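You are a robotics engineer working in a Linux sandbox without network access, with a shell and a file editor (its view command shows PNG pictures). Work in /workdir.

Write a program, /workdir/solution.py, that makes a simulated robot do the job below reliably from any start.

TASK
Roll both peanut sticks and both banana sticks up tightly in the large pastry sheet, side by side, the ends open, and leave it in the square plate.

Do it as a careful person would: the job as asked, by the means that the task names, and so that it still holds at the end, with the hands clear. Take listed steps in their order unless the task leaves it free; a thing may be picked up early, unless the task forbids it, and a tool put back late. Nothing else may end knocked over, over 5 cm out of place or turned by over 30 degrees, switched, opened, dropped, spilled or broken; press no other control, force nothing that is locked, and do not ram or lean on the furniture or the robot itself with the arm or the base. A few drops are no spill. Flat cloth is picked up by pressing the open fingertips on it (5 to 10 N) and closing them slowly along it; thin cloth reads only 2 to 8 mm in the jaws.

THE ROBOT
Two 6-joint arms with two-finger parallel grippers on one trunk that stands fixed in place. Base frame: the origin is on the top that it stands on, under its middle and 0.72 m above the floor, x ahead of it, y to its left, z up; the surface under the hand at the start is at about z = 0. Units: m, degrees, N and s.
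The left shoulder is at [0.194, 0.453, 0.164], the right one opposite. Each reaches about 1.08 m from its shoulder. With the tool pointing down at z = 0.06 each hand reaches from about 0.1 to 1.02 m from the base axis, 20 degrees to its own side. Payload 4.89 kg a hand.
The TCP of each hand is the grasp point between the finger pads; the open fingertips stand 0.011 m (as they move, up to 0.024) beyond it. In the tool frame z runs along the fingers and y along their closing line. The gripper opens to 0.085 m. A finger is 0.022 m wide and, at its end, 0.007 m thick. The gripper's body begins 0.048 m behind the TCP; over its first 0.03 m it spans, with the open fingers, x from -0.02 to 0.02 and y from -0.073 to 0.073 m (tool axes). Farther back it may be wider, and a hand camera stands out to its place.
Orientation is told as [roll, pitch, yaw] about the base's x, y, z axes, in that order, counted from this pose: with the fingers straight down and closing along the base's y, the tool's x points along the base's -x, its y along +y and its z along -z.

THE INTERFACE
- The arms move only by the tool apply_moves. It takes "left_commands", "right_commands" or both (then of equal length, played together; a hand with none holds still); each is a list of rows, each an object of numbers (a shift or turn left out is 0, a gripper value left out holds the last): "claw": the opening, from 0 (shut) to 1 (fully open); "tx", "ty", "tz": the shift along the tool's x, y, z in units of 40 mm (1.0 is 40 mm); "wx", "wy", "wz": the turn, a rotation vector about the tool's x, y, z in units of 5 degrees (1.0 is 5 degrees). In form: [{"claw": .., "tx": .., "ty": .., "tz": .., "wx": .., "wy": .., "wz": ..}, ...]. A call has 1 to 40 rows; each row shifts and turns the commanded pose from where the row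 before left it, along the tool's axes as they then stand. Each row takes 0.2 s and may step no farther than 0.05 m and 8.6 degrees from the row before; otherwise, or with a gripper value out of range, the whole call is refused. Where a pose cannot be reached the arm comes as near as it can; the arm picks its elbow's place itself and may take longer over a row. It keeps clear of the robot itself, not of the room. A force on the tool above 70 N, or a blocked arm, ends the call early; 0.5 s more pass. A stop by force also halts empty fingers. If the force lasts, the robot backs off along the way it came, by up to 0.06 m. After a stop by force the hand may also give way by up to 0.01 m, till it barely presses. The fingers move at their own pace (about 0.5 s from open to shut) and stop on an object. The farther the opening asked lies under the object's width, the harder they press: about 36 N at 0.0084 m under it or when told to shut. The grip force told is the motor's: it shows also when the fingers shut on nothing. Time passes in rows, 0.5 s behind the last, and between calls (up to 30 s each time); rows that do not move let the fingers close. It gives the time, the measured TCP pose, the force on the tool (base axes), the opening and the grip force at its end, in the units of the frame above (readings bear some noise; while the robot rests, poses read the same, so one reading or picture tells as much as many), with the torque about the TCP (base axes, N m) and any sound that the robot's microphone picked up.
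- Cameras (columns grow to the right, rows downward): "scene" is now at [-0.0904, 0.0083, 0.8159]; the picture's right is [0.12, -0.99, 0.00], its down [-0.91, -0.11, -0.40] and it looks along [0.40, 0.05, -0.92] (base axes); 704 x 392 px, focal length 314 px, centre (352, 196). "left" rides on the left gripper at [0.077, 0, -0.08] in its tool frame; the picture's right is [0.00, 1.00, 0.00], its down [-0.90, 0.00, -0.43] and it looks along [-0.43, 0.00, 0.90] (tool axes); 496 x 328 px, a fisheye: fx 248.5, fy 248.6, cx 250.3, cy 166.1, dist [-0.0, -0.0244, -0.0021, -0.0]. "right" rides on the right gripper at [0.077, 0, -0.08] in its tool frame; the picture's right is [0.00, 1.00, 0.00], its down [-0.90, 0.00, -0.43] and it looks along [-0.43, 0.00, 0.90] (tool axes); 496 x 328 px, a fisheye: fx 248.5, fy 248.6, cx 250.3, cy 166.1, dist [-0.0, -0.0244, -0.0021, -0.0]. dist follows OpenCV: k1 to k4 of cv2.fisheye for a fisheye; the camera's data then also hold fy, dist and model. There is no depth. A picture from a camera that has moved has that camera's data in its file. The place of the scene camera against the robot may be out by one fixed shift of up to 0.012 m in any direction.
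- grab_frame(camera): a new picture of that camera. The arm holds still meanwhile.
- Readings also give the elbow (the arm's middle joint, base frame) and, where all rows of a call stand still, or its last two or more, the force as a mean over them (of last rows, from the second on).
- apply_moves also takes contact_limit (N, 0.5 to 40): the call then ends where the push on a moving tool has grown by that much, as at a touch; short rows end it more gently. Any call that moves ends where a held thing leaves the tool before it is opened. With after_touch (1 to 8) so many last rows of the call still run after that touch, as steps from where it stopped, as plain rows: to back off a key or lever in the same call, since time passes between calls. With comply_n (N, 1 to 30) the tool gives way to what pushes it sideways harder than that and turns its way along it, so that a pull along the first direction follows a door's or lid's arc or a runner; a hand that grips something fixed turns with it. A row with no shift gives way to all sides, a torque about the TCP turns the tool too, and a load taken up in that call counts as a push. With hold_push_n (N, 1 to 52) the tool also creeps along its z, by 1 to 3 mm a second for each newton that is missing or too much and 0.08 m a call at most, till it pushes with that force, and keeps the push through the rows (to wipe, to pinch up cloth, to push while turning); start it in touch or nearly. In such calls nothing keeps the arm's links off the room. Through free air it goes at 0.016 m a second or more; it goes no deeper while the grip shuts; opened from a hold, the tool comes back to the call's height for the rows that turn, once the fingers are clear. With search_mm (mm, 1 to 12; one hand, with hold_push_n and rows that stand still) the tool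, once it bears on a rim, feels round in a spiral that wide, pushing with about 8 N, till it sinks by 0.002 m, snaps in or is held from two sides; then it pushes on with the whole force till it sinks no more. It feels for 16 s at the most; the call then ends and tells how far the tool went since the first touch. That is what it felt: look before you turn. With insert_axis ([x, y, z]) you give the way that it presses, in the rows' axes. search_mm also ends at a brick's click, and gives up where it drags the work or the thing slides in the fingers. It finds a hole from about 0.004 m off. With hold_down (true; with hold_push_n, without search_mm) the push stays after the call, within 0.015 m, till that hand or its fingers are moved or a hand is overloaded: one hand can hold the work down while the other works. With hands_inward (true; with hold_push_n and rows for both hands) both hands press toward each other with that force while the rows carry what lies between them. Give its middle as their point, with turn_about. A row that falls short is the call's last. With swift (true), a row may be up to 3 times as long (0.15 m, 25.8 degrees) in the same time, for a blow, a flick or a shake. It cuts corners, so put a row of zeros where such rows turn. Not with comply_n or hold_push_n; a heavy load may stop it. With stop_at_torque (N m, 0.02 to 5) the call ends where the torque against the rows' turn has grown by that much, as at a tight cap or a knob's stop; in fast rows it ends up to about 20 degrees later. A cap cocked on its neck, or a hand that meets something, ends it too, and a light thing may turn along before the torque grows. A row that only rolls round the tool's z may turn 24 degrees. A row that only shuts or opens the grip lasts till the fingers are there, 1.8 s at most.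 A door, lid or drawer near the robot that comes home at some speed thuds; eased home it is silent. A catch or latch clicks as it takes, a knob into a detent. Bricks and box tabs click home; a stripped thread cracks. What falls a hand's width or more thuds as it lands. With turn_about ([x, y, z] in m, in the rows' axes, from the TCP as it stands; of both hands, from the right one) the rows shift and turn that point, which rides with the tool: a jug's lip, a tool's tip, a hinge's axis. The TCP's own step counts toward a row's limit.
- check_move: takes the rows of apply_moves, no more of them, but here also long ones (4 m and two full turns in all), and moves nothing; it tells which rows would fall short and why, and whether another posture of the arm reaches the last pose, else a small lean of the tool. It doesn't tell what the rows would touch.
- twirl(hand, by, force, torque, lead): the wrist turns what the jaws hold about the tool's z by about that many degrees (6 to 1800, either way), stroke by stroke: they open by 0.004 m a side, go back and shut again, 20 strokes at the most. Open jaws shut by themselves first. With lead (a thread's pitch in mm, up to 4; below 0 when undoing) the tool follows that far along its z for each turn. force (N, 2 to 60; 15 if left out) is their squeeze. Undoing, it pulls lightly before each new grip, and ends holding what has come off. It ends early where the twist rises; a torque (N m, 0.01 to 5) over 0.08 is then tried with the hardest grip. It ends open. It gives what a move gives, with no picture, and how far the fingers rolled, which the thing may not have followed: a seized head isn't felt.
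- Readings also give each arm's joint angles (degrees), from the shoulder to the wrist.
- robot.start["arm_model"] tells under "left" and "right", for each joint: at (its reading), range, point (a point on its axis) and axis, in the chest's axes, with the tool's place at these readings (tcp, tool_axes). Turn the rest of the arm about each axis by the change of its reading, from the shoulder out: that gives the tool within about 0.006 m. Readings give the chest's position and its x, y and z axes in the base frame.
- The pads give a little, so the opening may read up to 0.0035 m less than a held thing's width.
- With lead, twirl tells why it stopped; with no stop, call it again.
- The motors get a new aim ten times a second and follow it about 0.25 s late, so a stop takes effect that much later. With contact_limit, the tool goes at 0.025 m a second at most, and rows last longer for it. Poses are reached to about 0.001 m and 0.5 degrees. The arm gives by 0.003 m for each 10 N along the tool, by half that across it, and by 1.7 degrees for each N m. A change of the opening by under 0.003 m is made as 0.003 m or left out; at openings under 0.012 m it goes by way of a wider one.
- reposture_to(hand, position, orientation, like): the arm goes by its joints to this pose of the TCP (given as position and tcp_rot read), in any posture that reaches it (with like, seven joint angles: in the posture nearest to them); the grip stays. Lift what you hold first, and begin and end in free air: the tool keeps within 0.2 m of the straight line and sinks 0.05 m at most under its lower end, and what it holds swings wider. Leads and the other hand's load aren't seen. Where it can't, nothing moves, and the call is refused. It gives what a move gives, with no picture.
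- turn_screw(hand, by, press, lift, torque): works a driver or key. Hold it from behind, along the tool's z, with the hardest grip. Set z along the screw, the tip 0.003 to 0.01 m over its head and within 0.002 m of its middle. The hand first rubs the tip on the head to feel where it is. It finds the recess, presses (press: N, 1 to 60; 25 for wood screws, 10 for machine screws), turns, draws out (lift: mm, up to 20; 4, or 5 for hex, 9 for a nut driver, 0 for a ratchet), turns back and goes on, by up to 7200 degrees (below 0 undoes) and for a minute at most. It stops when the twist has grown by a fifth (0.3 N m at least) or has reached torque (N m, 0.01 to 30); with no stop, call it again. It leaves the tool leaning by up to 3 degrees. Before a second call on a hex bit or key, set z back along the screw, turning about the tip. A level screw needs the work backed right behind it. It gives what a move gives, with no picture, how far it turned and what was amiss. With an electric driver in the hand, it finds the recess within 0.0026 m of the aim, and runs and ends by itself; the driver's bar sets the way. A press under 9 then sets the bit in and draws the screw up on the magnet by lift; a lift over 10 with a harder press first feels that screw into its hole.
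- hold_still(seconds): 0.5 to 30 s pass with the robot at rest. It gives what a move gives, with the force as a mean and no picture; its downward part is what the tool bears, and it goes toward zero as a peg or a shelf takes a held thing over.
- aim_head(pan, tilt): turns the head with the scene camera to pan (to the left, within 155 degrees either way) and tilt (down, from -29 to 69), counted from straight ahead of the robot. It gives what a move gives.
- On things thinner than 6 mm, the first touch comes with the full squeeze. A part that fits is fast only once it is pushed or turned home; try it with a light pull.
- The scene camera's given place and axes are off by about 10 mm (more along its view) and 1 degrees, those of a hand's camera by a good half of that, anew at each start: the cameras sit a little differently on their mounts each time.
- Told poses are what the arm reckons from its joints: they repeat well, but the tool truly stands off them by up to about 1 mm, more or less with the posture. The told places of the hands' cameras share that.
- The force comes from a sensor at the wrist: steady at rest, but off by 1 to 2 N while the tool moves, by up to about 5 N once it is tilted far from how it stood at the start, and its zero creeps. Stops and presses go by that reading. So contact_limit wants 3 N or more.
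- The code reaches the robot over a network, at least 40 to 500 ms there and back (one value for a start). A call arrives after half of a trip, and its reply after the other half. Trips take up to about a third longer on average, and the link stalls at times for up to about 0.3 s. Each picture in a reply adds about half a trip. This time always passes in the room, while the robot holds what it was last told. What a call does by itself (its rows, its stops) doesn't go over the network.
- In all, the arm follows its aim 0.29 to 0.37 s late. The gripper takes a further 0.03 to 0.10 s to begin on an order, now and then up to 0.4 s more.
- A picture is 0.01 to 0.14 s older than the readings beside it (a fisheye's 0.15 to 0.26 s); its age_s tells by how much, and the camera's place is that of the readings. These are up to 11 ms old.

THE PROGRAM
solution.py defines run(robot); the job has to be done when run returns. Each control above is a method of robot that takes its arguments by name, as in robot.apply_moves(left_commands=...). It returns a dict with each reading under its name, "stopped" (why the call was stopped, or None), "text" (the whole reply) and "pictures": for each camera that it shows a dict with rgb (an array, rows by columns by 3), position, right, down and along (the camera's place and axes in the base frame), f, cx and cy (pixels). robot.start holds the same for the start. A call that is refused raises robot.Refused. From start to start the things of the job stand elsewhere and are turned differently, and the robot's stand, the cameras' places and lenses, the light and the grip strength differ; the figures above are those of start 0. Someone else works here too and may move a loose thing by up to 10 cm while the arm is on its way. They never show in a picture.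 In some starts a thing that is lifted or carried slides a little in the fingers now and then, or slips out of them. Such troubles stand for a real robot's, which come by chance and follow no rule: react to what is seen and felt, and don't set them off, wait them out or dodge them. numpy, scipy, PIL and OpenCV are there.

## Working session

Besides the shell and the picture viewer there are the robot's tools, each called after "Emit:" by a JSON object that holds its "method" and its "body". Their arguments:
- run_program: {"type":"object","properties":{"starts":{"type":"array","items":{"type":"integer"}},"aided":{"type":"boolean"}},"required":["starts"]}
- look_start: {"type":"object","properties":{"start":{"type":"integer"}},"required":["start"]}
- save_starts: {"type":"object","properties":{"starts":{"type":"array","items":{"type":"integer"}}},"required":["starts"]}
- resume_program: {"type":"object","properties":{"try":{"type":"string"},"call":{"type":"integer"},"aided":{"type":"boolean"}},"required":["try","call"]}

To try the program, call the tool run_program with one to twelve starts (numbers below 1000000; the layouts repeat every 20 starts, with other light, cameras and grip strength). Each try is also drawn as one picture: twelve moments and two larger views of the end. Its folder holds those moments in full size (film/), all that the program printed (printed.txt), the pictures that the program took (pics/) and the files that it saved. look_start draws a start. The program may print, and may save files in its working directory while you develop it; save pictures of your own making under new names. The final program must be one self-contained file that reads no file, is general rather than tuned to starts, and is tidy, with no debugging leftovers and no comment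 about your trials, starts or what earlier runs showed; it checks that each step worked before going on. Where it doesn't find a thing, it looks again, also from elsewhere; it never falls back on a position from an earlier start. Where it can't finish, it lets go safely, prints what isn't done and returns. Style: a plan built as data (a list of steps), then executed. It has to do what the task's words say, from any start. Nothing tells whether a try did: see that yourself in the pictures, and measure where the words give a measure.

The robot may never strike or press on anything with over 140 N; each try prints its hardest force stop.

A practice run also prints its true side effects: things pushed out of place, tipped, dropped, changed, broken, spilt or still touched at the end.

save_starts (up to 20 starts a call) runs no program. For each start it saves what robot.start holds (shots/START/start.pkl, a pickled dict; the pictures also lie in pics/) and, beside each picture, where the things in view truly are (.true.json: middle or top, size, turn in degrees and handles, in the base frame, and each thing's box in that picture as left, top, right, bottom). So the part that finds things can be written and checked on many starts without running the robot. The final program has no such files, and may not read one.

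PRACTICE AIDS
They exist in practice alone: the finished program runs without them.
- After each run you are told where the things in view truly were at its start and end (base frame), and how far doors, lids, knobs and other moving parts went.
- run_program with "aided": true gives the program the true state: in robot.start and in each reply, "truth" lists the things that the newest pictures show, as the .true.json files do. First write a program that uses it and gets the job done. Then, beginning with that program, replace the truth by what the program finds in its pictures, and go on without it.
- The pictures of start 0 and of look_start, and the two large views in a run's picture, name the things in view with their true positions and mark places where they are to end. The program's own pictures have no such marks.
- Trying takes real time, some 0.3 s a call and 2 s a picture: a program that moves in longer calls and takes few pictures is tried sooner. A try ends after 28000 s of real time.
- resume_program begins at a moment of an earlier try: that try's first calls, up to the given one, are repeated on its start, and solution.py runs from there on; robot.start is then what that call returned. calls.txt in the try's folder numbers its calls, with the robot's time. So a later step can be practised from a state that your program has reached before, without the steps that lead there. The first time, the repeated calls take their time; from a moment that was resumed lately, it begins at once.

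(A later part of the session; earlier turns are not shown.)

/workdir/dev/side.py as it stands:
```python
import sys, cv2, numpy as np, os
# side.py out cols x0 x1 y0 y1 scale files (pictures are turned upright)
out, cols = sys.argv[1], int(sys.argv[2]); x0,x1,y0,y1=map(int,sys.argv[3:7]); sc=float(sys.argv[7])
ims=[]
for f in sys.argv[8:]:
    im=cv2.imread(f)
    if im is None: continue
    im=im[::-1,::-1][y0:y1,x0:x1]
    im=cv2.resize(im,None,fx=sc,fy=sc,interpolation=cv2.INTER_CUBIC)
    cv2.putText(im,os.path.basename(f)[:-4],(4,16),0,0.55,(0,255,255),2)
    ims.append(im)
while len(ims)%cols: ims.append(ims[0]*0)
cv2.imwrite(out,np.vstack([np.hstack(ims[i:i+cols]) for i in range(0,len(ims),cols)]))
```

```bash
cd /workdir; cmp solution.py dev/solution_085.py && echo same; wc -l solution.py dev/s/*; ls -d */ | head -30; diff -r dev/s dev/s_085
```

```text
same
  1250 solution.py
    14 dev/s/_resume.py
   109 dev/s/a_base.py
   330 dev/s/b_vision.py
   172 dev/s/c_hand.py
   641 dev/s/d_job.py
    74 dev/s/hook.py
     9 dev/s/x1.py
    12 dev/s/x2.py
    17 dev/s/x3.py
     6 dev/s/x4.py
     8 dev/s/x5.py
    22 dev/s/x6.py
  2664 total
__pycache__/
dev/
pics/
runs/
shots/
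start0/
view/
diff -r dev/s/_resume.py dev/s_085/_resume.py
3c3
< _S = [([295.9, -2.7, 31.8, 207.0], 132, 'tighten the roll', 'gASVFAQAAAAAAAB9lCiMB2F0dGVtcHSUSwCMBWJvYXJklCiMFm51bXB5Ll9jb3JlLm11bHRpYXJyYXmUjAxfcmVjb25zdHJ1Y3SUk5SMBW51bXB5lIwHbmRhcnJheZSTlEsAhZRDAWKUh5RSlChLAUsDhZRoBowFZHR5cGWUk5SMAmY4lImIh5RSlChLA4wBPJROTk5K/////0r/////SwB0lGKJQxg8ElHegAJwQLLpWJ9GtyVAAAAAAAAAIECUdJRiaAOMBnNjYWxhcpSTlGgSQwhUvWVDAr0WwJSGlFKUaBhoEkMIfnJ6bQiHaUCUhpRSlGgYaBJDCHcKDw+/AGlAlIaUUpR0lIwFcGxhdGWUKGgFaAhLAIWUaAqHlFKUKEsBSwOFlGgSiUMYm3UAxrbPfUDJ4hjEpYBpwAAAAAAAABBAlHSUYmgYaBJDCCDx54hsrvg/lIaUUpRoGGgSQwhulDCxEK5wQJSGlFKUaBhoEkMIbpQwsRCucECUhpRSlHSUjAVzaGVldJQoaAVoCEsAhZRoCoeUUpQoSwFLA4WUaBKJQxioi1mvIPhvQPdgmCrrjQLAAAAAAAAAIECUdJRiaBhoEkMITLAQu2hMVUCUhpRSlGgYaBJDCAAAAAAAwGhAlIaUUpRoGGgSQwhUZx2AyMZeQJSGlFKUdJSMBHBpbGWUKGgFaAhLAIWUaAqHlFKUKEsBSwOFlGgSiUMYJcJ1axsEcEATZqs+4EYNQAAAAAAAACJAlHSUYmgYaBJDCED79E50ORPAlIaUUpRHQFfAAAAAAABHQEAAAAAAAAB0lIwEcm9sbJQoaAVoCEsAhZRoCoeUUpQoSwFLA4WUaBKJQxglwnVrGwRwQBNmqz7gRg1AAAAAAAAAIECUdJRiaE5HQFfAAAAAAABHQEAAAAAAAAB0lIwHbGFuZGluZ5ROjAdoYXNfbGlwlIiMDHN0aWNrX3BsYWNlc5R9lCiMBmJhbmFuYZRoBWgISwCFlGgKh5RSlChLAUsDhZRoEolDGLwdjwVQA3BAFn0LiOI/CUAAAAAAAAA5QJR0lGKMBnBlYW51dJRoBWgISwCFlGgKh5RSlChLAUsDhZRoEolDGLMzs0F79W9AJpUNBW0tDkAAAAAAAAAiQJR0lGJ1jAlzdGlmZm5lc3OUaBhoEkMI27Zt27ZtD0CUhpRSlIwEc3RlcJSMB3RpZ2h0ZW6UjAVtb3VudJRoBWgISwCFlGgKh5RSlChLAUsGhZRoEolDMNjfZC2VhA5AvlDyVAB/AsA1XkcquXICwJUdhOqHCdI/f4ZsiL2lrb9GKh0EYGviv5R0lGKMBndhcm10aJRoGGgPjAJmNJSJiIeUUpQoSwNoE05OTkr/////Sv////9LAHSUYkMEhkOGP5SGlFKUdS4=')]
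---
> _S = [([279.8, 21.4, 173.1, 55.9], 30, 'crimp a lip into the hanging end', 'gASVYwMAAAAAAAB9lCiMB2F0dGVtcHSUSwCMBWJvYXJklCiMFm51bXB5Ll9jb3JlLm11bHRpYXJyYXmUjAxfcmVjb25zdHJ1Y3SUk5SMBW51bXB5lIwHbmRhcnJheZSTlEsAhZRDAWKUh5RSlChLAUsDhZRoBowFZHR5cGWUk5SMAmY4lImIh5RSlChLA4wBPJROTk5K/////0r/////SwB0lGKJQxgeZG/M6alwQIjlUMe8KElAAAAAAAAAIECUdJRiaAOMBnNjYWxhcpSTlGgSQwijncjAUAv4P5SGlFKUaBhoEkMIzW/N8bqcaUCUhpRSlGgYaBJDCLQxngC3EWlAlIaUUpR0lIwFcGxhdGWUKGgFaAhLAIWUaAqHlFKUKEsBSwOFlGgSiUMY5hENup09fUDPnbUvFNBiwAAAAAAAABBAlHSUYmgYaBJDCACkzKCcUvw/lIaUUpRoGGgSQwhDog6MS1dwQJSGlFKUaBhoEkMIQ6IOjEtXcECUhpRSlHSUjAVzaGVldJQoaAVoCEsAhZRoCoeUUpQoSwFLA4WUaBKJQxirsSMpcIVwQJHS+5nTmkFAAAAAAAAAIECUdJRiaBhoEkMICrAkRHVjVUCUhpRSlGgYaBJDCPgzF4eHymhAlIaUUpRoGGgSQwgD93yk7vNeQJSGlFKUdJSMBHBpbGWUTowEcm9sbJROjAdsYW5kaW5nlE6MB2hhc19saXCUiYwMc3RpY2tfcGxhY2VzlH2UKIwGYmFuYW5hlGgFaAhLAIWUaAqHlFKUKEsBSwOFlGgSiUMY3h+P+6hGbkA/hW15yR9uQAAAAAAAABBAlHSUYowGcGVhbnV0lGgFaAhLAIWUaAqHlFKUKEsBSwOFlGgSiUMYFqn6aOA3bkAU5936pCd0QAAAAAAAABBAlHSUYnWMCXN0aWZmbmVzc5RHQBEzMzMzMzOMBHN0ZXCUjAljcmltcF9saXCUjAVtb3VudJRoBWgISwCFlGgKh5RSlChLAUsGhZRoEolDMNXpQwF7dxBA64xmwpRrEkCqZedTm6/0P4npSJVpbbI/N1OfanWyxL8YkF+boDPYP5R0lGKMBndhcm10aJRoGGgPjAJmNJSJiIeUUpQoSwNoE05OTkr/////Sv////9LAHSUYkMEJGuFP5SGlFKUdS4='), ([245.5, -6.9, 149.1, 169.6], 115, 'wind the outer flap round them', 'gASV/wMAAAAAAAB9lCiMB2F0dGVtcHSUSwCMBWJvYXJklCiMFm51bXB5Ll9jb3JlLm11bHRpYXJyYXmUjAxfcmVjb25zdHJ1Y3SUk5SMBW51bXB5lIwHbmRhcnJheZSTlEsAhZRDAWKUh5RSlChLAUsDhZRoBowFZHR5cGWUk5SMAmY4lImIh5RSlChLA4wBPJROTk5K/////0r/////SwB0lGKJQxi35LyIWj9tQDwlPukRHAPAAAAAAAAAIECUdJRiaAOMBnNjYWxhcpSTlGgSQwjJKfle4iTcP5SGlFKUaBhoEkMIrKBWfZmMaUCUhpRSlGgYaBJDCBVkIdpyD2lAlIaUUpR0lIwFcGxhdGWUKGgFaAhLAIWUaAqHlFKUKEsBSwOFlGgSiUMYAiZd0WE3f0C5nEh+jzNowAAAAAAAABBAlHSUYmgYaBJDCADUkNEg/gJAlIaUUpRoGGgSQwgaBejVE89wQJSGlFKUaBhoEkMIGgXo1RPPcECUhpRSlHSUjAVzaGVldJQoaAVoCEsAhZRoCoeUUpQoSwFLA4WUaBKJQxiNs75+ljltQIZ5GbiULyrAAAAAAAAAIECUdJRiaBhoEkMIbL2uHODKVkCUhpRSlGgYaBJDCAAAAAAAwGhAlIaUUpRoGGgSQwiPlhqsqb1eQJSGlFKUdJSMBHBpbGWUKGgFaAhLAIWUaAqHlFKUKEsBSwOFlGgSiUMYDEXC7Ko1bUAr92JScWAcwAAAAAAAACJAlHSUYmgYaBJDCABbrysHuPI/lIaUUpRHQFfAAAAAAABHQEAAAAAAAAB0lIwEcm9sbJROjAdsYW5kaW5nlE6MB2hhc19saXCUaBhoD4wCYjGUiYiHlFKUKEsDjAF8lE5OTkr/////Sv////9LAHSUYkMBAZSGlFKUjAxzdGlja19wbGFjZXOUfZQojAZiYW5hbmGUaAVoCEsAhZRoCoeUUpQoSwFLA4WUaBKJQxhos8UJzQxtQMWzKchz3BrAAAAAAAAAOUCUdJRijAZwZWFudXSUaAVoCEsAhZRoCoeUUpQoSwFLA4WUaBKJQxhm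1dGXLy5tQM1SrupDRhjAAAAAAAAAIkCUdJRidYwJc3RpZmZuZXNzlGgYaBJDCBiGYRiGYRJAlIaUUpSMBHN0ZXCUjA93aW5kX291dGVyX2ZsYXCUjAVtb3VudJRoBWgISwCFlGgKh5RSlChLAUsGhZRoEolDMDUgO4nvcu6/jfjmG8zu+T9LJ7vabnwjwBQ5u4yibaa/a9yICxSm0z+VFh+7KtuNP5R0lGKMBndhcm10aJRoGGgPjAJmNJSJiIeUUpQoSwNoE05OTkr/////Sv////9LAHSUYkMEvoxxP5SGlFKUdS4=')]
diff -r dev/s/d_job.py dev/s_085/d_job.py
320,324c320,322
<         gap = LOOSE + 5
<         parts = np.linspace(1, 0, max(int((wide - gap) / 4), 1) + 1)[1:-1]
<         self.hand.move(*(section.at(middle * part, z, gap + (wide - gap) * part) for part in parts),
<                        section.at(0, z, LOOSE)._replace(opening=gap))
<         self.hand.set_jaws(LOOSE)
---
>         parts = np.linspace(1, 0, int((wide - LOOSE) / 4) + 1)[1:]
>         self.hand.move(*(section.at(middle * part, z, LOOSE + (wide - LOOSE) * part) for part in parts),
>                        section.at(0, z, LOOSE))
Only in dev/s: x6.py
```

```bash
cd /workdir; cat dev/s/d_job.py
```

```text
# --------------------------------------------------------------------------------------------- job

# How far the two flaps reach from the pile's middle, whether its top is bare and whether a stick lies beside it.
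Wrap = namedtuple('Wrap', 'outer inner bare fallen')


def side_by_side(sticks):
    """The rectangle around two sticks that lie so that one grip takes both, else None."""
    first, second = sticks
    skew = nearest(second.yaw - first.yaw, 0)
    pair = Box((first.centre + second.centre) / 2, nearest(first.yaw + skew / 2, 0), STICK_LENGTH, 0)
    along, across = pair.local(first.centre)
    if abs(skew) > 16 or abs(along) > 4 or abs(across) > 28 or abs(first.centre[2] - second.centre[2]) > 2:
        return None
    return pair._replace(width=2 * abs(across) + STICK_WIDTH + 11 * sin(abs(skew)))


class Job:
    """What is known about the work, and the steps. A step looks, acts and raises Failed if it didn't work."""

    def __init__(self, robot):
        self.robot = robot
        self.hand = Hand(robot, 'left')
        self.attempt = 0
        self.board = self.plate = self.sheet = self.pile = self.roll = self.landing = None
        self.has_lip = False
        self.stick_places = {}
        self.stiffness = 4.3  # of the jaws in N/mm; measured when they first shut on the sheet

    # ---- looking

    def search(self, what, finder, point, distance, yaw):
        """Look at a point, and again from other sides and from higher up, until the finder succeeds."""
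        for aside, swing, farther in ((0, 0, 0), (30, -25, 25), (-30, 20, 25), (0, 0, 110), (0, -70, 110)):
            view = self.hand.look_at(point + aside * heading(yaw + 90), distance + farther, yaw + swing)
            found = view and finder(view)
            if found:
                return found
        raise Failed(f'{what} is not to be seen')

    def scene_views(self):
        """Pictures from the head, each read as it is and as if it had a warm or a cool cast."""
        for pan in (None, 0, 35, -35):
            reply = self.robot.start
            if pan is not None:
                self.robot.aim_head(pan=pan, tilt=60)
                reply = self.robot.grab_frame(camera='scene')
                self.robot.aim_head(**HEAD_ASIDE)
            for warmth in (1.0, 1.2, 0.8):
                yield View(reply['pictures']['scene'], warmth=warmth)

    def see_sheet(self):
        """Measure the board and the spread sheet, whose yaw points to its lip, counted as if that lay flat.

        Returns whether the other end shows a lip.
        """
        def finder(view):
            chart = Chart(view, self.board.centre, BOARD, 260)
            board = find_board(chart, self.board)
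            sheet = board and find_sheet(chart, board.centre, self.sheet.yaw if self.has_lip else board.yaw + 60)
            return sheet and (board, *sheet)

        self.board, sheet, rear, front = self.search('the sheet', finder, self.board.point(0, -30), 165, self.board.yaw)
        if self.has_lip and rear and not front:
            sheet = sheet._replace(yaw=sheet.yaw + 180)
        folded = np.clip(SHEET_LENGTH - sheet.length, 0, LIP_LOSS * self.has_lip)
        self.sheet = sheet._replace(centre=sheet.point(folded / 2), length=sheet.length + folded)
        return rear

    def overhang(self, end):
        return -self.board.local(end)[1] - self.board.width / 2

    def plain_end(self):
        return self.sheet.point(-self.sheet.length / 2)

    def see_sticks(self, kind, near, count=2):
        """So many sticks of a kind, the nearest to a point, from close above them if they lie together."""
        def on_pile(bar):
            return SHEET + STICK_WIDTH if kind == 'banana' and self.pile and self.pile.outside(bar.centre) < 2 else None

        def finder(view):
            sticks = find_sticks(Chart(view, near, near[2] + STICK_SIGHT, 330), kind, on_pile)
            return len(sticks) >= count and sorted(sticks, key=lambda stick: apart(stick.centre, near))[:count]

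        for _ in range(3):
            sticks = self.search(f'a {kind} stick', finder, near, 110, self.board.yaw / 2)
            middle = np.mean([stick.centre for stick in sticks], 0)
            if apart(middle, near) < 25:
                break
            near = middle
        return sticks

    def see_pile(self):
        """How the pastry lies round the pile."""
        def finder(view):
            chart = Chart(view, self.pile.centre, PILE_TOP - 3)
            outline = pastry_outline(chart, self.pile.centre)
            along, across = np.zeros((2, 0)) if outline is None else self.pile.local(outline)
            if np.sum(abs(along) < 25) < 30:
                return None
            low, high = np.percentile(across[abs(along) < 25], [10, 90])
            along, across = self.pile.local(chart.places)
            filling = chart.mask('peanut', 'banana') & (abs(along) < 35)
            fallen = filling & (abs(across) > 22) & (low < across) & (across < high)
            return Wrap(-low, high, filling[(abs(along) < 35) & (abs(across) < 11)].mean() > 0.6, fallen.sum() > 650)

        return self.search('the pastry', finder, self.pile.centre, 140, self.pile.yaw)

    def see_end(self, side):
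        """How far from the pile's middle the sheet ends on the lip's side (1) or on the other (-1)."""
        def finder(view):
            outline = pastry_outline(Chart(view, self.pile.centre, BOARD - 1), self.pile.centre)
            along, across = np.zeros((2, 0)) if outline is None else self.pile.local(outline)
            edge = abs(across[(abs(along) < 14) & (side * across > 0)])
            return len(edge) > 10 and np.median(edge[edge > edge.max() - 12])

        return self.search("the sheet's end", finder, self.pile.point(0, 70 * side), 140, self.pile.yaw)

    def see_roll(self):
        """The roll's outline. The middle of its filling counts as known, unless the roll lies elsewhere now."""
        def finder(view):
            return find_roll(Chart(view, near.centre, near.centre[2] + 30, 330), near.centre, 260)

        near = self.roll
        for _ in range(3):
            roll = self.search('a closed roll', finder, near.centre, 140, nearest(near.yaw, -30))
            ground = BOARD if self.board.outside(roll.centre) < 10 else FLOOR * (self.plate.outside(roll.centre) < 0)
            roll = roll._replace(centre=raised(roll.centre, ground), yaw=nearest(roll.yaw, near.yaw))
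            if apart(roll.centre, near.centre) < 25:
                break
            near = roll
        if apart(roll.centre, self.roll.centre) > 15 or abs(roll.yaw - self.roll.yaw) > 12:
            self.roll = roll
        return roll

    def clear_of(self, outline):
        """How far from the roll's middle the near and the far finger pass its outline."""
        if outline.width > OPEN + 15:
            raise Failed('the roll lies too wide open for the jaws')
        offset = self.roll.local(outline.centre)[1]
        return np.clip(outline.width / 2 + 6 + np.array([-offset, offset]), 28, OPEN / 2)

    # ---- handling

    def squeeze(self, opening, forces, narrowest):
        """Close on something until the jaws press within the given forces; returns the opening."""
        hand = self.hand
        hand.set_jaws(opening)
        for _ in range(6):
            if hand.width < narrowest:
                raise Failed('the jaws close too far')
            if forces[0] <= hand.grip <= forces[1]:
                return opening
            opening += np.clip((hand.grip - np.mean(forces)) / self.stiffness, -1.3, 1.5)
            hand.set_jaws(opening + 5, opening)  # the jaws make no small steps
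        raise Failed('the jaws found no gentle hold')

    def shut_on_sheet(self, *way):
        """Follow a way that ends with the jaws shut, and make sure that the sheet is between them."""
        self.hand.move(*way)
        if not self.hand.holds() or self.hand.width > 6:
            raise Failed('the jaws did not get the sheet')
        self.stiffness = np.clip(self.hand.grip / 8.4, 2, 6)

    def try_lift(self):
        """Raise what the jaws hold a little, and set it down again if it slips."""
        held = self.hand.aim
        self.hand.move(held._replace(position=held.position + 8 * UP, rows=2))
        if not self.hand.holds():
            self.hand.move(held._replace(rows=2))
            raise Failed('the fingers slip')

    def descend(self, aim, slack=np.inf):
        """Lower the hand to the aim. A touch within the slack above it ends the way; returns by how much."""
        if self.hand.move(aim._replace(pace=5.0), contact_limit=9):
            return 0.0
        early = self.hand.aim.position[2] - aim.position[2] + 1.5
        if early > slack:
            raise Failed('something is in the way of the fingers')
        return early

    def shift_sticks(self, kind, count, bundle, goal):
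        """Take one stick or a pair, which the jaws push together, and lay it down at the goal."""
        hand, width = self.hand, count * STICK_WIDTH
        wide = min(OPEN, bundle.width + 9)
        nearer = nearest(bundle.yaw, goal.yaw)
        lifted = raised(bundle.centre, max(bundle.centre[2], goal.centre[2]) + 45)
        for yaw, lean in product((nearer, nearest(nearer + 180, -50, 360)), (20, 28, 36, 44)):
            high = corners_at(lifted, yaw, lean, wide)
            over = corners_at(goal.centre + 42 * UP, goal.yaw, lean, wide)
            if hand.reaches(*hand.route(high), corners_at(bundle.centre, yaw, lean, wide), high, over):
                break
        else:
            raise Failed('the sticks are out of reach')
        hand.move(*hand.route(high), corners_at(bundle.centre + 24 * UP, yaw, lean, wide))
        low = bundle.centre + 2.2 * UP
        low = low + self.descend(corners_at(low, yaw, lean, wide), 9) * UP
        openings = np.linspace(wide - 4, width + 2.5, int((wide - width) / 4.6) + 1)
        hand.move(*(corners_at(low, yaw, lean, opening) for opening in openings))
        opening = self.squeeze(count * STICK_GRIP[kind], (1.5, 6.5), width - 3)
        if hand.width > width + 3:
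            raise Failed('the sticks lie askew in the jaws')
        self.try_lift()

        def above_goal(height, opening, **timing):
            return corners_at(goal.centre + height * UP, goal.yaw, lean, opening, **timing)

        hand.move(corners_at(lifted, yaw, lean, opening, pace=15), above_goal(42, opening))
        height = 2.7 + self.descend(above_goal(2.7, opening))
        hand.move(above_goal(height, width + 6, rows=3), above_goal(52, width + 6, pace=15))

    def pair_up(self, kind, sticks):
        """Bring two sticks that lie apart next to each other on the free part of the sheet."""
        slots = [Box(raised(self.plain_end() + distance * heading(self.sheet.yaw), SHEET), self.sheet.yaw - 90, 0, 0)
                 for distance in (32, 60)]
        sticks = sorted(sticks, key=lambda stick: apart(stick.centre, slots[0].centre))
        slots.sort(key=lambda slot: -apart(slot.centre, sticks[1].centre))
        for stick, slot in zip(sticks, slots):
            stick, = self.see_sticks(kind, stick.centre, 1)
            self.shift_sticks(kind, 1, stick._replace(width=STICK_WIDTH + 4), slot)
        self.stick_places[kind] = (slots[0].centre + slots[1].centre) / 2

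    def drag_sheet(self, point, yaw, shift, angle):
        """Press two fingertips on the sheet at a point, and move and turn it with them."""
        hand, point = self.hand, raised(point, SHEET)
        yaw = nearest(yaw, -45 - angle / 2)
        pose = partial(tips_at, axes=pointing(yaw), opening=50)
        hand.move(*hand.route(pose(point + 45 * UP)), pose(point + 5 * UP, pace=25), pose(point - 1.7 * UP, rows=2))
        start, rows = hand.aim, max(2, abs(angle) / 24)
        hand.move(*(Aim(start.position + shift * part, turn(UP, angle * part) @ start.axes, 50, rows, 3.0)
                    for part in (1 / 3, 2 / 3, 1)), hold_push_n=6)
        hand.move(tips_at(point + shift + 40 * UP, pointing(yaw + angle), 50, pace=20))

    def slide_sheet(self, goal, angle):
        """Move the sheet by its middle to the goal, and turn it."""
        middle, shift = self.sheet.centre, raised(goal - self.sheet.centre, 0)
        if abs(angle) > 45:  # one turn, about the point that stays in place, does both
            middle, shift = middle + shift / 2 + np.cross(UP, shift) / 2 * cos(angle / 2) / sin(angle / 2), 0 * shift
        lag = np.clip(0.2 * angle, -6.5, 6.5)  # of the sheet behind the fingers
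        self.drag_sheet(middle, self.sheet.yaw + 90, shift, angle + lag)
        self.sheet = self.sheet._replace(yaw=self.sheet.yaw + angle)

    def pull_sheet(self, distance):
        """Move the sheet lengthwise by its leading end, so that it does not buckle."""
        lead = self.sheet.point(60 * np.sign(distance))
        self.drag_sheet(lead, self.sheet.yaw, distance * heading(self.sheet.yaw), 0)

    def smooth_sheet(self):
        """Stretch ripples out: one fingertip holds the sheet's middle and the other pulls toward the lip."""
        hand, span = self.hand, 60
        section = Section(self.sheet.point(self.sheet.length / 2 - LIP_LOSS - 17 - span), self.sheet.yaw)
        tips = partial(section.at, 0, finger=-1)
        openings = np.arange(span, min(OPEN, span + SHEET_LENGTH - self.sheet.length + 9), 4)
        hand.move(*hand.route(tips(SHEET + 45, span)), tips(SHEET + 5, span, pace=25), tips(SHEET - 1.7, span, rows=2))
        hand.move(*(tips(SHEET - 1.7, opening, rows=2) for opening in openings), hold_push_n=6)
        hand.move(tips(SHEET + 40, openings[-1], pace=20))

    def scoop(self, end, yaw):
        """Slip one finger under the hanging end, lift it and shut the jaws on it; returns the plane of that move."""
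        section = Section(end + min(0.7 + 1.5 * self.attempt, 3.5) * heading(yaw), yaw)  # deeper at each attempt
        hand, under = self.hand, partial(section.at, finger=-1)
        hand.move(*hand.route(section.at(5, 70, 24, -10)), under(-8, 30, 24, -20), under(-7, 8, 24, -20, pace=20))
        self.shut_on_sheet(under(-7, 2.3, 24, -20, rows=2), under(1.7, 2.4, 24, -20, rows=4), under(2.8, 5.5, 24, -23),
                           under(5.2, 9.2, 24, -27), under(8.5, 13.5, 24, -31), under(11.5, 16, 24, -35),
                           *(under(12, 16, opening, -35) for opening in (18, 12, 6, 0, 0)))
        return section

    def pinch_lip(self, end, yaw):
        """Shut the upright jaws on the root of the standing lip; returns the plane of that move."""
        section, z = Section(end, yaw), SHEET + 2 - 0.7 * self.attempt
        closing = ((12.5, 18), (13, 11), (14, 5), (LIP, 0), (LIP, 0))
        self.shut_on_sheet(*self.hand.route(section.at(12, 60, 26)), section.at(12, 30, 26),
                           section.at(12, z, 26, rows=3),
                           *(section.at(distance, z, opening) for distance, opening in closing))
        return section

    def pluck(self, end, yaw):
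        """Push an end that lies flat into a loop with one finger and shut on that; returns the plane of that move."""
< truncated lines 281-353 >
...range(65, 146, 20)))
        self.hand.move(*(Aim(np.array(place, float), pointing(0)) for place in places))

    def survey(self):
        """Find the board and the plate, and calibrate the hand's camera on the board."""
        for view in self.scene_views():
            self.board = spot_board(Chart(view, [380, 0], BOARD, 450))
            self.plate = find_plate(Chart(view, [380, 0], RIM, 450))
            if self.board and self.plate:
                break
        else:
            raise Failed('the board and the plate are not to be seen')
        rough = self.board

        def finder(view):
            view.warmth *= warmth_of(Chart(view, rough.centre, BOARD), rough) or 1
            board = spot_board(Chart(view, rough.centre, BOARD, 260))
            return board and (board, view.warmth)

        self.hand.warmth = 1.0
        board, self.hand.warmth = self.search('the board', finder, rough.centre, 215, rough.yaw)
        views = []
        for aside, swing, z in ((0, -180, 190), (0, -90, 150), (-55, 0, 170), (55, 0, 200)):
            aim = Aim(raised(board.point(0, aside), z + 15 * self.attempt), pointing(board.yaw + swing))
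            if self.hand.reaches(*self.hand.route(aim)):
                views.append(self.hand.look_from(aim))
        result = calibrate(views, board.centre)
        if result is None:
            raise Failed('the views of the board do not agree')
        self.hand.mount, self.board = result

    def find_filling(self):
        """Note roughly where the sticks lie, looking round the board if need be."""
        for azimuth, distance in ((90, 55), (90, 150), (45, 150), (-90, 120), (-45, 150), (0, 100)):
            point = self.board.centre + distance * heading(self.board.yaw + azimuth)
            view = self.hand.look_at(point, 190, self.board.yaw)
            for kind in ('banana', 'peanut') if view else ():
                near = self.stick_places.get('banana', point)  # loose peanuts elsewhere can look like a stick
                sticks = find_sticks(Chart(view, point, FLOOR + STICK_SIGHT, 330), kind, lambda bar: None)
                if kind == 'peanut':
                    sticks = [stick for stick in sticks if apart(stick.centre, near) < 150 + 100 * self.attempt]
                sticks.sort(key=lambda stick: (stick.centre[2] != FLOOR, apart(stick.centre, near)))
                if len(sticks) >= 2:
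                    self.stick_places.setdefault(kind, (sticks[0].centre + sticks[1].centre) / 2)
                if kind not in self.stick_places:
                    break
            if len(self.stick_places) == 2:
                return
        raise Failed('the sticks are not all to be seen')

    def lay_sheet(self):
        """Slide the sheet until it lies across the board with a plain end hanging over the right edge."""
        smoothings = 2 * self.has_lip
        for slides in range(9):
            self.see_sheet()
            end = self.plain_end()
            angle = nearest(self.board.yaw + 90 - self.sheet.yaw, -60, 360)
            excess = self.overhang(end) - OVERHANG
            allowed = 1 if slides < 4 else 1.6
            if abs(angle) > 135:  # in the board's middle, where no corner droops far enough to catch on the edge
                self.slide_sheet(self.board.centre, angle)
            elif abs(self.board.local(end)[0]) > 14 * allowed or abs(angle) > (4 if self.has_lip else 7) * allowed:
                length = min(self.sheet.length, SHEET_LENGTH)
                self.slide_sheet(self.board.point(0, (length - self.board.width) / 2 - OVERHANG), angle)
            elif smoothings and self.sheet.length < SHEET_LENGTH - 2.5:
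                smoothings -= 1
                self.smooth_sheet()
            elif not -2.5 < excess < 3.5 * allowed:
                self.pull_sheet(excess + SHEET_LAG * np.sign(excess))
            else:
                return
        raise Failed('the sheet does not follow the fingers')

    def crimp_lip(self):
        """Fold the hanging end up so that it stays standing and can be gripped from above later."""
        if self.attempt:
            self.lay_sheet()
        if self.has_lip:
            return
        section = self.scoop(self.plain_end(), self.sheet.yaw)
        self.hand.move(section.at(14, 17, 0, -18, rows=3), section.at(15, 15, 0, rows=3),
                       section.at(15, BOARD, 0, rows=3), section.at(15, BOARD, 0, rows=2))
        held = self.hand.holds()
        self.hand.move(*(section.at(15, 10, opening) for opening in (0, 10, 26, 26)), section.at(15, 60, 26, rows=3))
        if not (held and self.see_sheet()):
            raise Failed('the lip did not stay up' if held else 'the sheet slipped out of the jaws')
        self.has_lip, self.sheet = True, self.sheet._replace(yaw=self.sheet.yaw + 180)

    def lay_pair(self, kind, layer):
        """Lay both sticks of a kind side by side across the sheet, as the pile's lower or upper layer."""
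        if layer == 0:
            if self.attempt:
                self.see_sheet()
            centre = self.sheet.point(self.sheet.length / 2 - INNER_FLAP - STICK_WIDTH)
            self.pile = Box(raised(centre, SHEET), nearest(self.sheet.yaw + 90, 0), STICK_LENGTH, 2 * STICK_WIDTH)
        goal = self.pile._replace(centre=self.pile.centre + layer * STICK_WIDTH * UP)
        for _ in range(3):
            sticks = self.see_sticks(kind, self.stick_places[kind])
            self.stick_places[kind] = (sticks[0].centre + sticks[1].centre) / 2
            pair = side_by_side(sticks)
            if pair is None:
                self.pair_up(kind, sticks)
                continue
            along, across = goal.local(pair.centre)
            if abs(along) < 7 and abs(across) < 4.5 and pair.width < 42 and abs(nearest(pair.yaw - goal.yaw, 0)) < 7:
                return
            self.shift_sticks(kind, 2, pair, goal)
            self.stick_places[kind] = goal.centre
        raise Failed(f'the {kind} sticks do not lie on the pile yet')

    def press_pile(self, shift=0.0):
        """Press the pile together from both sides, and slide it, and the sheet with it, that far across itself."""
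        hand, at, z = self.hand, Section(self.pile.centre, self.pile.yaw + 90).at, SHEET + 2.5
        opening = 2 * STICK_WIDTH - 0.6
        hand.move(*hand.route(at(0, 50, 45)))
        self.descend(at(0, z, 45), 0)
        hand.move(at(0, z, 40), at(0, z, 36))
        hand.move(at(0, z, opening, rows=3))
        width = hand.width
        hand.move(at(shift, z, opening, pace=3.0), at(shift, z, 39, rows=2), at(shift, 60, 39, pace=16))
        self.pile = self.pile._replace(centre=self.pile.point(0, shift))
        if abs(width - 2 * STICK_WIDTH) > 3.5:
            raise Failed('the sticks do not lie close together')

    def wind_inner_flap(self):
        """Take the sheet by its lip and wind that end over the pile."""
        if self.attempt and self.see_pile().fallen:
            self.lay_pair('banana', 1)
            self.press_pile()
        reach = self.see_end(1)
        if reach < 55:  # it has bunched up beside the pile
            section = Section(self.pile.centre, self.pile.yaw + 90)
            self.release_roll(section, self.clasp_roll(section, SHEET + 3, 24, reach + 5))
        elif self.attempt < 2:
            unfolded = np.clip(INNER_FLAP + STICK_WIDTH, reach, reach + LIP)
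            self.wind(self.pinch_lip(self.pile.point(0, unfolded), self.pile.yaw - 90), LIP, PILE_TOP, 0)
        else:
            self.wind(self.pluck(self.pile.point(0, reach), self.pile.yaw - 90), LOOP, PILE_TOP, 0)
        wrap = self.see_pile()
        if wrap.inner > 40 or wrap.fallen or wrap.bare and reach >= 55:
            raise Failed('the inner flap does not lie over the sticks')

    def wind_outer_flap(self):
        """Take the hanging end and wind it round the pile and the inner flap."""
        if self.attempt and self.see_pile().fallen:
            raise Failed('a stick has left the pile')
        reach = self.see_end(-1)
        excess = self.overhang(self.pile.point(0, -reach)) - OVERHANG
        if reach > 85 and abs(excess) > (2 if self.attempt else 4):
            self.press_pile(excess)
            reach = self.see_end(-1)
        end, yaw = self.pile.point(0, -reach), self.pile.yaw + 90
        if self.overhang(end) > 5 and self.attempt < 3:
            self.wind(self.scoop(end, yaw), LIP + 0.5, PILE_TOP + 1, -35)
        elif reach > 55:
            self.wind(self.pluck(end, yaw), LOOP, PILE_TOP + 1, 0)
        wrap = self.see_pile()
        if wrap.outer > 36 or wrap.bare or wrap.fallen:
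            raise Failed('the outer flap does not lie round the roll')
        self.roll = self.pile._replace(centre=raised(self.pile.centre, BOARD))

    def close_roll(self):
        """Should the inner flap have fallen open meanwhile, wind it on the outside."""
        if self.see_pile().inner > 48:
            self.roll = self.roll._replace(yaw=self.pile.yaw + 180)
            self.wind_inner_flap()

    def tighten(self):
        """Wipe the outer flap down near both ends of the roll, without a squeeze that would push the sticks out."""
        near, far, slack = (*self.clear_of(self.see_roll()), 12) if self.attempt else (31, WIPE, 0)
        for along in (-40, 40):
            section, z = Section(self.roll.point(along), self.roll.yaw + 90), self.roll.centre[2] + 4
            if self.hand.reaches(*self.hand.route(section.at(-3, 60, 56)), section.at(0, z, 36)):
                self.release_roll(section, self.clasp_roll(section, z, near, far, slack))
        if self.see_roll().width > WIDEST_ROLL:
            raise Failed('the flap still stands off')

    def choose_landing(self):
        """Find a place in the plate's well that keeps clear of what lies there already."""
        def finder(view):
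            plate = find_plate(Chart(view, self.plate.centre, RIM, 280))
            return plate and (plate, plate_contents(Chart(view, plate.centre, FLOOR + 5), plate))

        self.plate, contents = self.search('the plate', finder, self.plate.centre, 230, -30)
        centre, yaw = self.plate.centre, -45
        if len(contents):
            yaw = nearest(bearing(contents.mean(0) - centre) + 90, -30)
            gaps = Box(centre, yaw, 0, 0).local(contents)[1]
            centre = centre - np.sign(gaps.mean()) * np.clip(48 - abs(gaps).min(), 0, 16) * heading(yaw + 90)
        self.landing = Box(centre, yaw, 0, 0)

    def in_plate(self, roll):
        return apart(roll.centre, self.plate.centre) < 30

    def carry_roll(self, opening):
        """Carry the roll to its landing place, following the plate if that has been moved, and set it down."""
        hand = self.hand
        way = [hand.aim._replace(position=hand.aim.position + 40 * UP, rows=3)]
        for z in (60, 150, 60, 150):
            over = Section(self.landing.centre, self.landing.yaw + 90).at(0, z, opening)
            hand.move(*way, over, over)
            way = []
            plate = find_plate(Chart(hand.look(), self.plate.centre, RIM, 300))
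            if plate and apart(plate.centre, self.plate.centre) < 15:
                break
            if plate:
                self.landing = self.landing._replace(centre=self.landing.centre + plate.centre - self.plate.centre)
                self.plate = self.plate._replace(centre=plate.centre)
        self.roll = self.landing
        section = Section(self.landing.centre, self.landing.yaw + 90)
        z = FLOOR + ROLL_HOLD - 0.2
        hand.move(section.at(0, 40, opening))
        self.release_roll(section, z + self.descend(section.at(0, z, opening)))

    def serve(self):
        """Clasp the roll in the middle, which also presses the outer flap home, and put it in the plate."""
        outline = self.see_roll()
        if self.in_plate(outline):
            return
        section = Section(self.roll.centre, self.roll.yaw + 90)
        near, far = self.clear_of(outline)
        self.clasp_roll(section, self.roll.centre[2] + ROLL_HOLD, near, far if self.attempt else WIPE, 12)
        opening = self.squeeze(ROLL_WIDTH - 5.5 / self.stiffness, (2.2, 11), ROLL_WIDTH - 3.5)  # more makes it buckle
        self.try_lift()
        taken_from = self.roll
        self.carry_roll(opening)
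        try:
            outline = self.see_roll()
        except Failed:
            self.roll = taken_from  # it may have slipped out on the way, so the next look is back there
            raise
        if not self.in_plate(outline):
            raise Failed('the roll does not lie in the plate')

    def inspect(self):
        """Make sure that the roll has stayed closed, and else tighten it again."""
        if self.attempt:
            self.tighten()
        elif self.see_roll().width > WIDEST_ROLL:
            raise Failed('the roll has come open')


# -------------------------------------------------------------------------------------------- plan

Step = namedtuple('Step', 'title action arguments attempts')

PLAN = [
    Step('bring the arms into position', Job.take_position, (), 1),
    Step('find the board and the plate', Job.survey, (), 3),
    Step('find the sticks', Job.find_filling, (), 2),
    Step('lay the sheet across the board', Job.lay_sheet, (), 2),
    Step('crimp a lip into the hanging end', Job.crimp_lip, (), 4),
    Step('turn the sheet round', Job.lay_sheet, (), 2),
    Step('lay the peanut sticks on the sheet', Job.lay_pair, ('peanut', 0), 4),
    Step('lay the banana sticks on them', Job.lay_pair, ('banana', 1), 4),
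    Step('press the sticks together', Job.press_pile, (), 2),
    Step('wind the inner flap round the sticks', Job.wind_inner_flap, (), 5),
    Step('wind the outer flap round them', Job.wind_outer_flap, (), 4),
    Step('close the roll on both sides', Job.close_roll, (), 4),
    Step('tighten the roll', Job.tighten, (), 3),
    Step('find room in the plate', Job.choose_landing, (), 2),
    Step('put the roll in the plate', Job.serve, (), 5),
    Step('leave the roll tightly closed', Job.inspect, (), 3),
]


def carry_out(job, step):
    """Try a step until it works; after each failure the hand lets go and rises."""
    troubles = (Failed, job.robot.Refused, ValueError, IndexError, cv2.error)  # the last three: a senseless picture
    for job.attempt in range(step.attempts):
        try:
            step.action(job, *step.arguments)
            return True
        except troubles as trouble:
            print(f'Could not {step.title}: {trouble}.')
        try:
            job.let_go()
        except troubles as trouble:
            print(f'Could not draw back: {trouble}.')
    return False


def run(robot):
    job = Job(robot)
    for number, step in enumerate(PLAN):
        if not carry_out(job, step):
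            print('Not done: ' + '; '.join(step.title for step in PLAN[number:]) + '.')
            return
    print('The roll lies in the plate.')
```

```bash
cd /workdir; sed -n 278,356p dev/s/d_job.py; sed -n 1,45p dev/s/a_base.py; ls runs | tail -25
```

```text
    def pluck(self, end, yaw):
        """Push an end that lies flat into a loop with one finger and shut on that; returns the plane of that move."""
        section = Section(end, yaw)
        hand, outer = self.hand, partial(section.at, finger=-1)
        hand.move(*hand.route(outer(-4, 60, 40, -4)), outer(-4, 14, 40, -4), outer(-4, BOARD, 40, -4, rows=2))
        hand.move(hand.aim._replace(position=hand.aim.position + 12 * heading(yaw), rows=4), hold_push_n=3)
        closing = ((8, 40), (10, 30), (12, 20), (14, 12), (16, 7), (18, 3), (LOOP, 0), (LOOP, 0))
        self.shut_on_sheet(*(outer(distance, SHEET + 0.7, opening) for distance, opening in closing))
        return section

    def wind(self, section, held, top, tilt):
        """Swing the end that is held at that distance up and round the pile, as far as it reaches, and let go."""
        hand = self.hand
        side = section.distance(self.pile.centre) - STICK_WIDTH
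        radius = side - held
        way = [section.at(side - radius * cos(angle), SHEET + radius * sin(angle), 0, tilt * (1 - angle / 88))
               for angle in (12, 24, 36, 48, 60, 72, 88)]
        radius = max(radius - (top - SHEET - 1), 12)  # from here on it bends round the pile's upper edge
        z = top + np.clip(34.5 - radius, 4, 8.5)  # the lower finger has to clear the pile
        last = np.degrees(np.arccos((z - top) / radius))
        distance = side + radius * sin(last)
        for tilt in (60, 52, 45, 39, 33, 26, 20, 14, 8):
            if hand.reaches(section.at(side, 70, 0), section.at(distance + 3, z, 0, tilt + 1)):
                break
        way += [section.at(side + radius * sin(angle), top + radius * cos(angle), 0, tilt * angle / last)
                for angle in np.linspace(0, last, 9)[1:]]
        hand.move(*way)
        away = [section.at(distance, z, opening, tilt, 1) for opening in (7, 14)]
        if tilt > 40:
            away += [section.at(distance + 16 * sin(tilt - 10), z + 16 * cos(tilt - 10), 14, tilt - 5, 1, rows=3),
                     section.at(distance + 10, 75, 14)]
        else:
            away += [section.at(distance - 8, z + 13, 28, tilt / 2, -1, rows=3),
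                     section.at(distance - 8, 66, 40, 0, -1, rows=3)]
        hand.move(*away)

    def clasp_roll(self, section, z, near, far, slack=0.0):
        """Come down on both sides of the roll, at those distances, and close the jaws on it loosely."""
        middle, wide = (far - near) / 2, near + far
        self.hand.move(*self.hand.route(section.at(middle, 60, wide)), section.at(middle, 48, wide))
        z += self.descend(section.at(middle, z, wide), slack)
        gap = LOOSE + 5
        parts = np.linspace(1, 0, max(int((wide - gap) / 4), 1) + 1)[1:-1]
        self.hand.move(*(section.at(middle * part, z, gap + (wide - gap) * part) for part in parts),
                       section.at(0, z, LOOSE)._replace(opening=gap))
        self.hand.set_jaws(LOOSE)
        return z

    def release_roll(self, section, z):
        """Open so wide that no finger brushes the flap up, and rise."""
        self.hand.move(section.at(0, z, 46), section.at(2, z, 60, rows=2), section.at(2, 60, 60, pace=16))

    def let_go(self):
        """Set down what the jaws carry, open them and rise clear."""
        hand = self.hand
        if hand.holds() and hand.width > 8 and hand.aim.position[2] > 60:
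            hand.move(hand.aim._replace(position=raised(hand.aim.position, 25), pace=5.0), contact_limit=5)
        opening = max(hand.aim.opening, hand.width) + (25 if self.roll else 8)
        loose = hand.aim._replace(opening=min(OPEN, opening), rows=2)
        hand.move(loose, loose._replace(position=raised(loose.position, max(loose.position[2], 110)), pace=15.0))

    # ---- the steps

    def take_position(self):
        """Bring the left hand in over the table and swing the right arm round out of its way."""
        x, y, z = self.hand.aim.position
        places = []
        if y > 720:  # beyond the screen that stands beside the table: clear its rail and go over it
            y = max(y, 990) if z < 380 else y
            places = [(x, y, z), (x, y, 470)]
        places += [(420, 500, 470 if places else max(z, 260)), (380, 250, 260)]
        self.robot.aim_head(**HEAD_ASIDE)
        right = Hand(self.robot, 'right')
        right.move(Aim(np.array([280, -190, 340]), pointing(-20)),
                   *(Aim([60, -420, 340] + 285 * heading(angle), pointing(-20)) for angle in range(65, 146, 20)))
        self.hand.move(*(Aim(np.array(place, float), pointing(0)) for place in places))

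    def survey(self):
"""Roll two peanut sticks and two banana sticks up in a pastry sheet and leave the roll in the plate.

The left hand does the work and finds things with its own camera. It lays the sheet so that one end
hangs over the board's edge, crimps a lip into the other, piles the four sticks side by side across
it, winds both ends round them and carries the roll to the plate.

Lengths are in mm, angles in degrees and forces in N; places are given in the base frame.
"""
import re
from collections import namedtuple
from functools import partial
from itertools import combinations_with_replacement, product

import cv2
import numpy as np
from scipy.optimize import least_squares
from scipy.spatial.transform import Rotation

UP = np.array([0.0, 0.0, 1.0])
POINTING_DOWN = np.diag([-1.0, 1.0, -1.0])
OPEN = 85.0
HEAD_ASIDE = {'pan': 60, 'tilt': 60}

SHEET_LENGTH, STICK_LENGTH, STICK_WIDTH = 198.0, 95.0, 16.0
STICK_GRIP = {'peanut': 15.5, 'banana': 15.0}  # opening for each stick at which the jaws hold it gently
STICK_SIGHT = 12.0  # height of the part of a stick that a camera sees from above
FLOOR, BOARD, SHEET, RIM = 4.0, 8.0, 9.0, 34.0  # heights: tray's and plate's floor, board, sheet, plate's rim
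PILE_TOP = SHEET + 2 * STICK_WIDTH
OVERHANG = 11.5  # of the sheet over the board's edge, enough to get a finger under it
SHEET_LAG = 3.0  # by which the sheet stays behind fingertips that drag it
LIP = 14.5  # width of the lip that is crimped into the sheet
LOOP = 20.0  # length of sheet that goes into the jaws when a flat end is plucked up
LIP_LOSS = 13.0  # by which the standing lip makes the sheet look shorter, at the most
INNER_FLAP = 77.0  # goes up one side of the pile, over its top and round the far edge
WIPE = 25.0  # distance from the roll's middle at which a finger wipes the outer flap down
LOOSE = 38.0  # opening that folds the pastry to the sticks but does not press them
ROLL_WIDTH = 34.8  # between jaws that hold it
ROLL_HOLD = 4.0  # height of the fingertips over the underside of the roll that they carry
WIDEST_ROLL = 56.0  # a wider one has come open


class Failed(Exception):
    """A step could not be done."""


084_start1003
084_start1005
084_start1006
084_start1007
084_start1009
084_start1010
084_start1011
084_start1012
084_start1014
085_start1100
085_start1101
085_start1102
085_start1104
085_start1108
085_start1109
085_start1113
085_start1115
085_start1116
085_start1117
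085_start1118
085_start1119
087_start1116
088_start1116
089_start1116
090_start1116
```

```bash
cd /workdir; F=""; for d in runs/085_start*; do f=$(ls $d/pics/*_left.png | tail -1); F="$F $f"; done; echo $F; python3 dev/side.py /tmp/e.png 4 100 400 50 290 1.25 $F; for d in runs/085_start*; do echo "$d: $(tr '\n' '|' < $d/printed.txt | cut -c1-400)"; done
```

```text
runs/085_start1100/pics/197_left.png runs/085_start1101/pics/176_left.png runs/085_start1102/pics/185_left.png runs/085_start1104/pics/197_left.png runs/085_start1108/pics/184_left.png runs/085_start1109/pics/184_left.png runs/085_start1113/pics/189_left.png runs/085_start1115/pics/181_left.png runs/085_start1116/pics/227_left.png runs/085_start1117/pics/182_left.png runs/085_start1118/pics/185_left.png runs/085_start1119/pics/185_left.png
runs/085_start1100: The roll lies in the plate.|
runs/085_start1101: The roll lies in the plate.|
runs/085_start1102: The roll lies in the plate.|
runs/085_start1104: The roll lies in the plate.|
runs/085_start1108: The roll lies in the plate.|
runs/085_start1109: The roll lies in the plate.|
runs/085_start1113: The roll lies in the plate.|
runs/085_start1115: The roll lies in the plate.|
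runs/085_start1116: Could not leave the roll tightly closed: the roll has come open.|Could not leave the roll tightly closed: the flap still stands off.|Could not leave the roll tightly closed: the flap still stands off.|Not done: leave the roll tightly closed.|
runs/085_start1117: The roll lies in the plate.|
runs/085_start1118: The roll lies in the plate.|
runs/085_start1119: The roll lies in the plate.|
```

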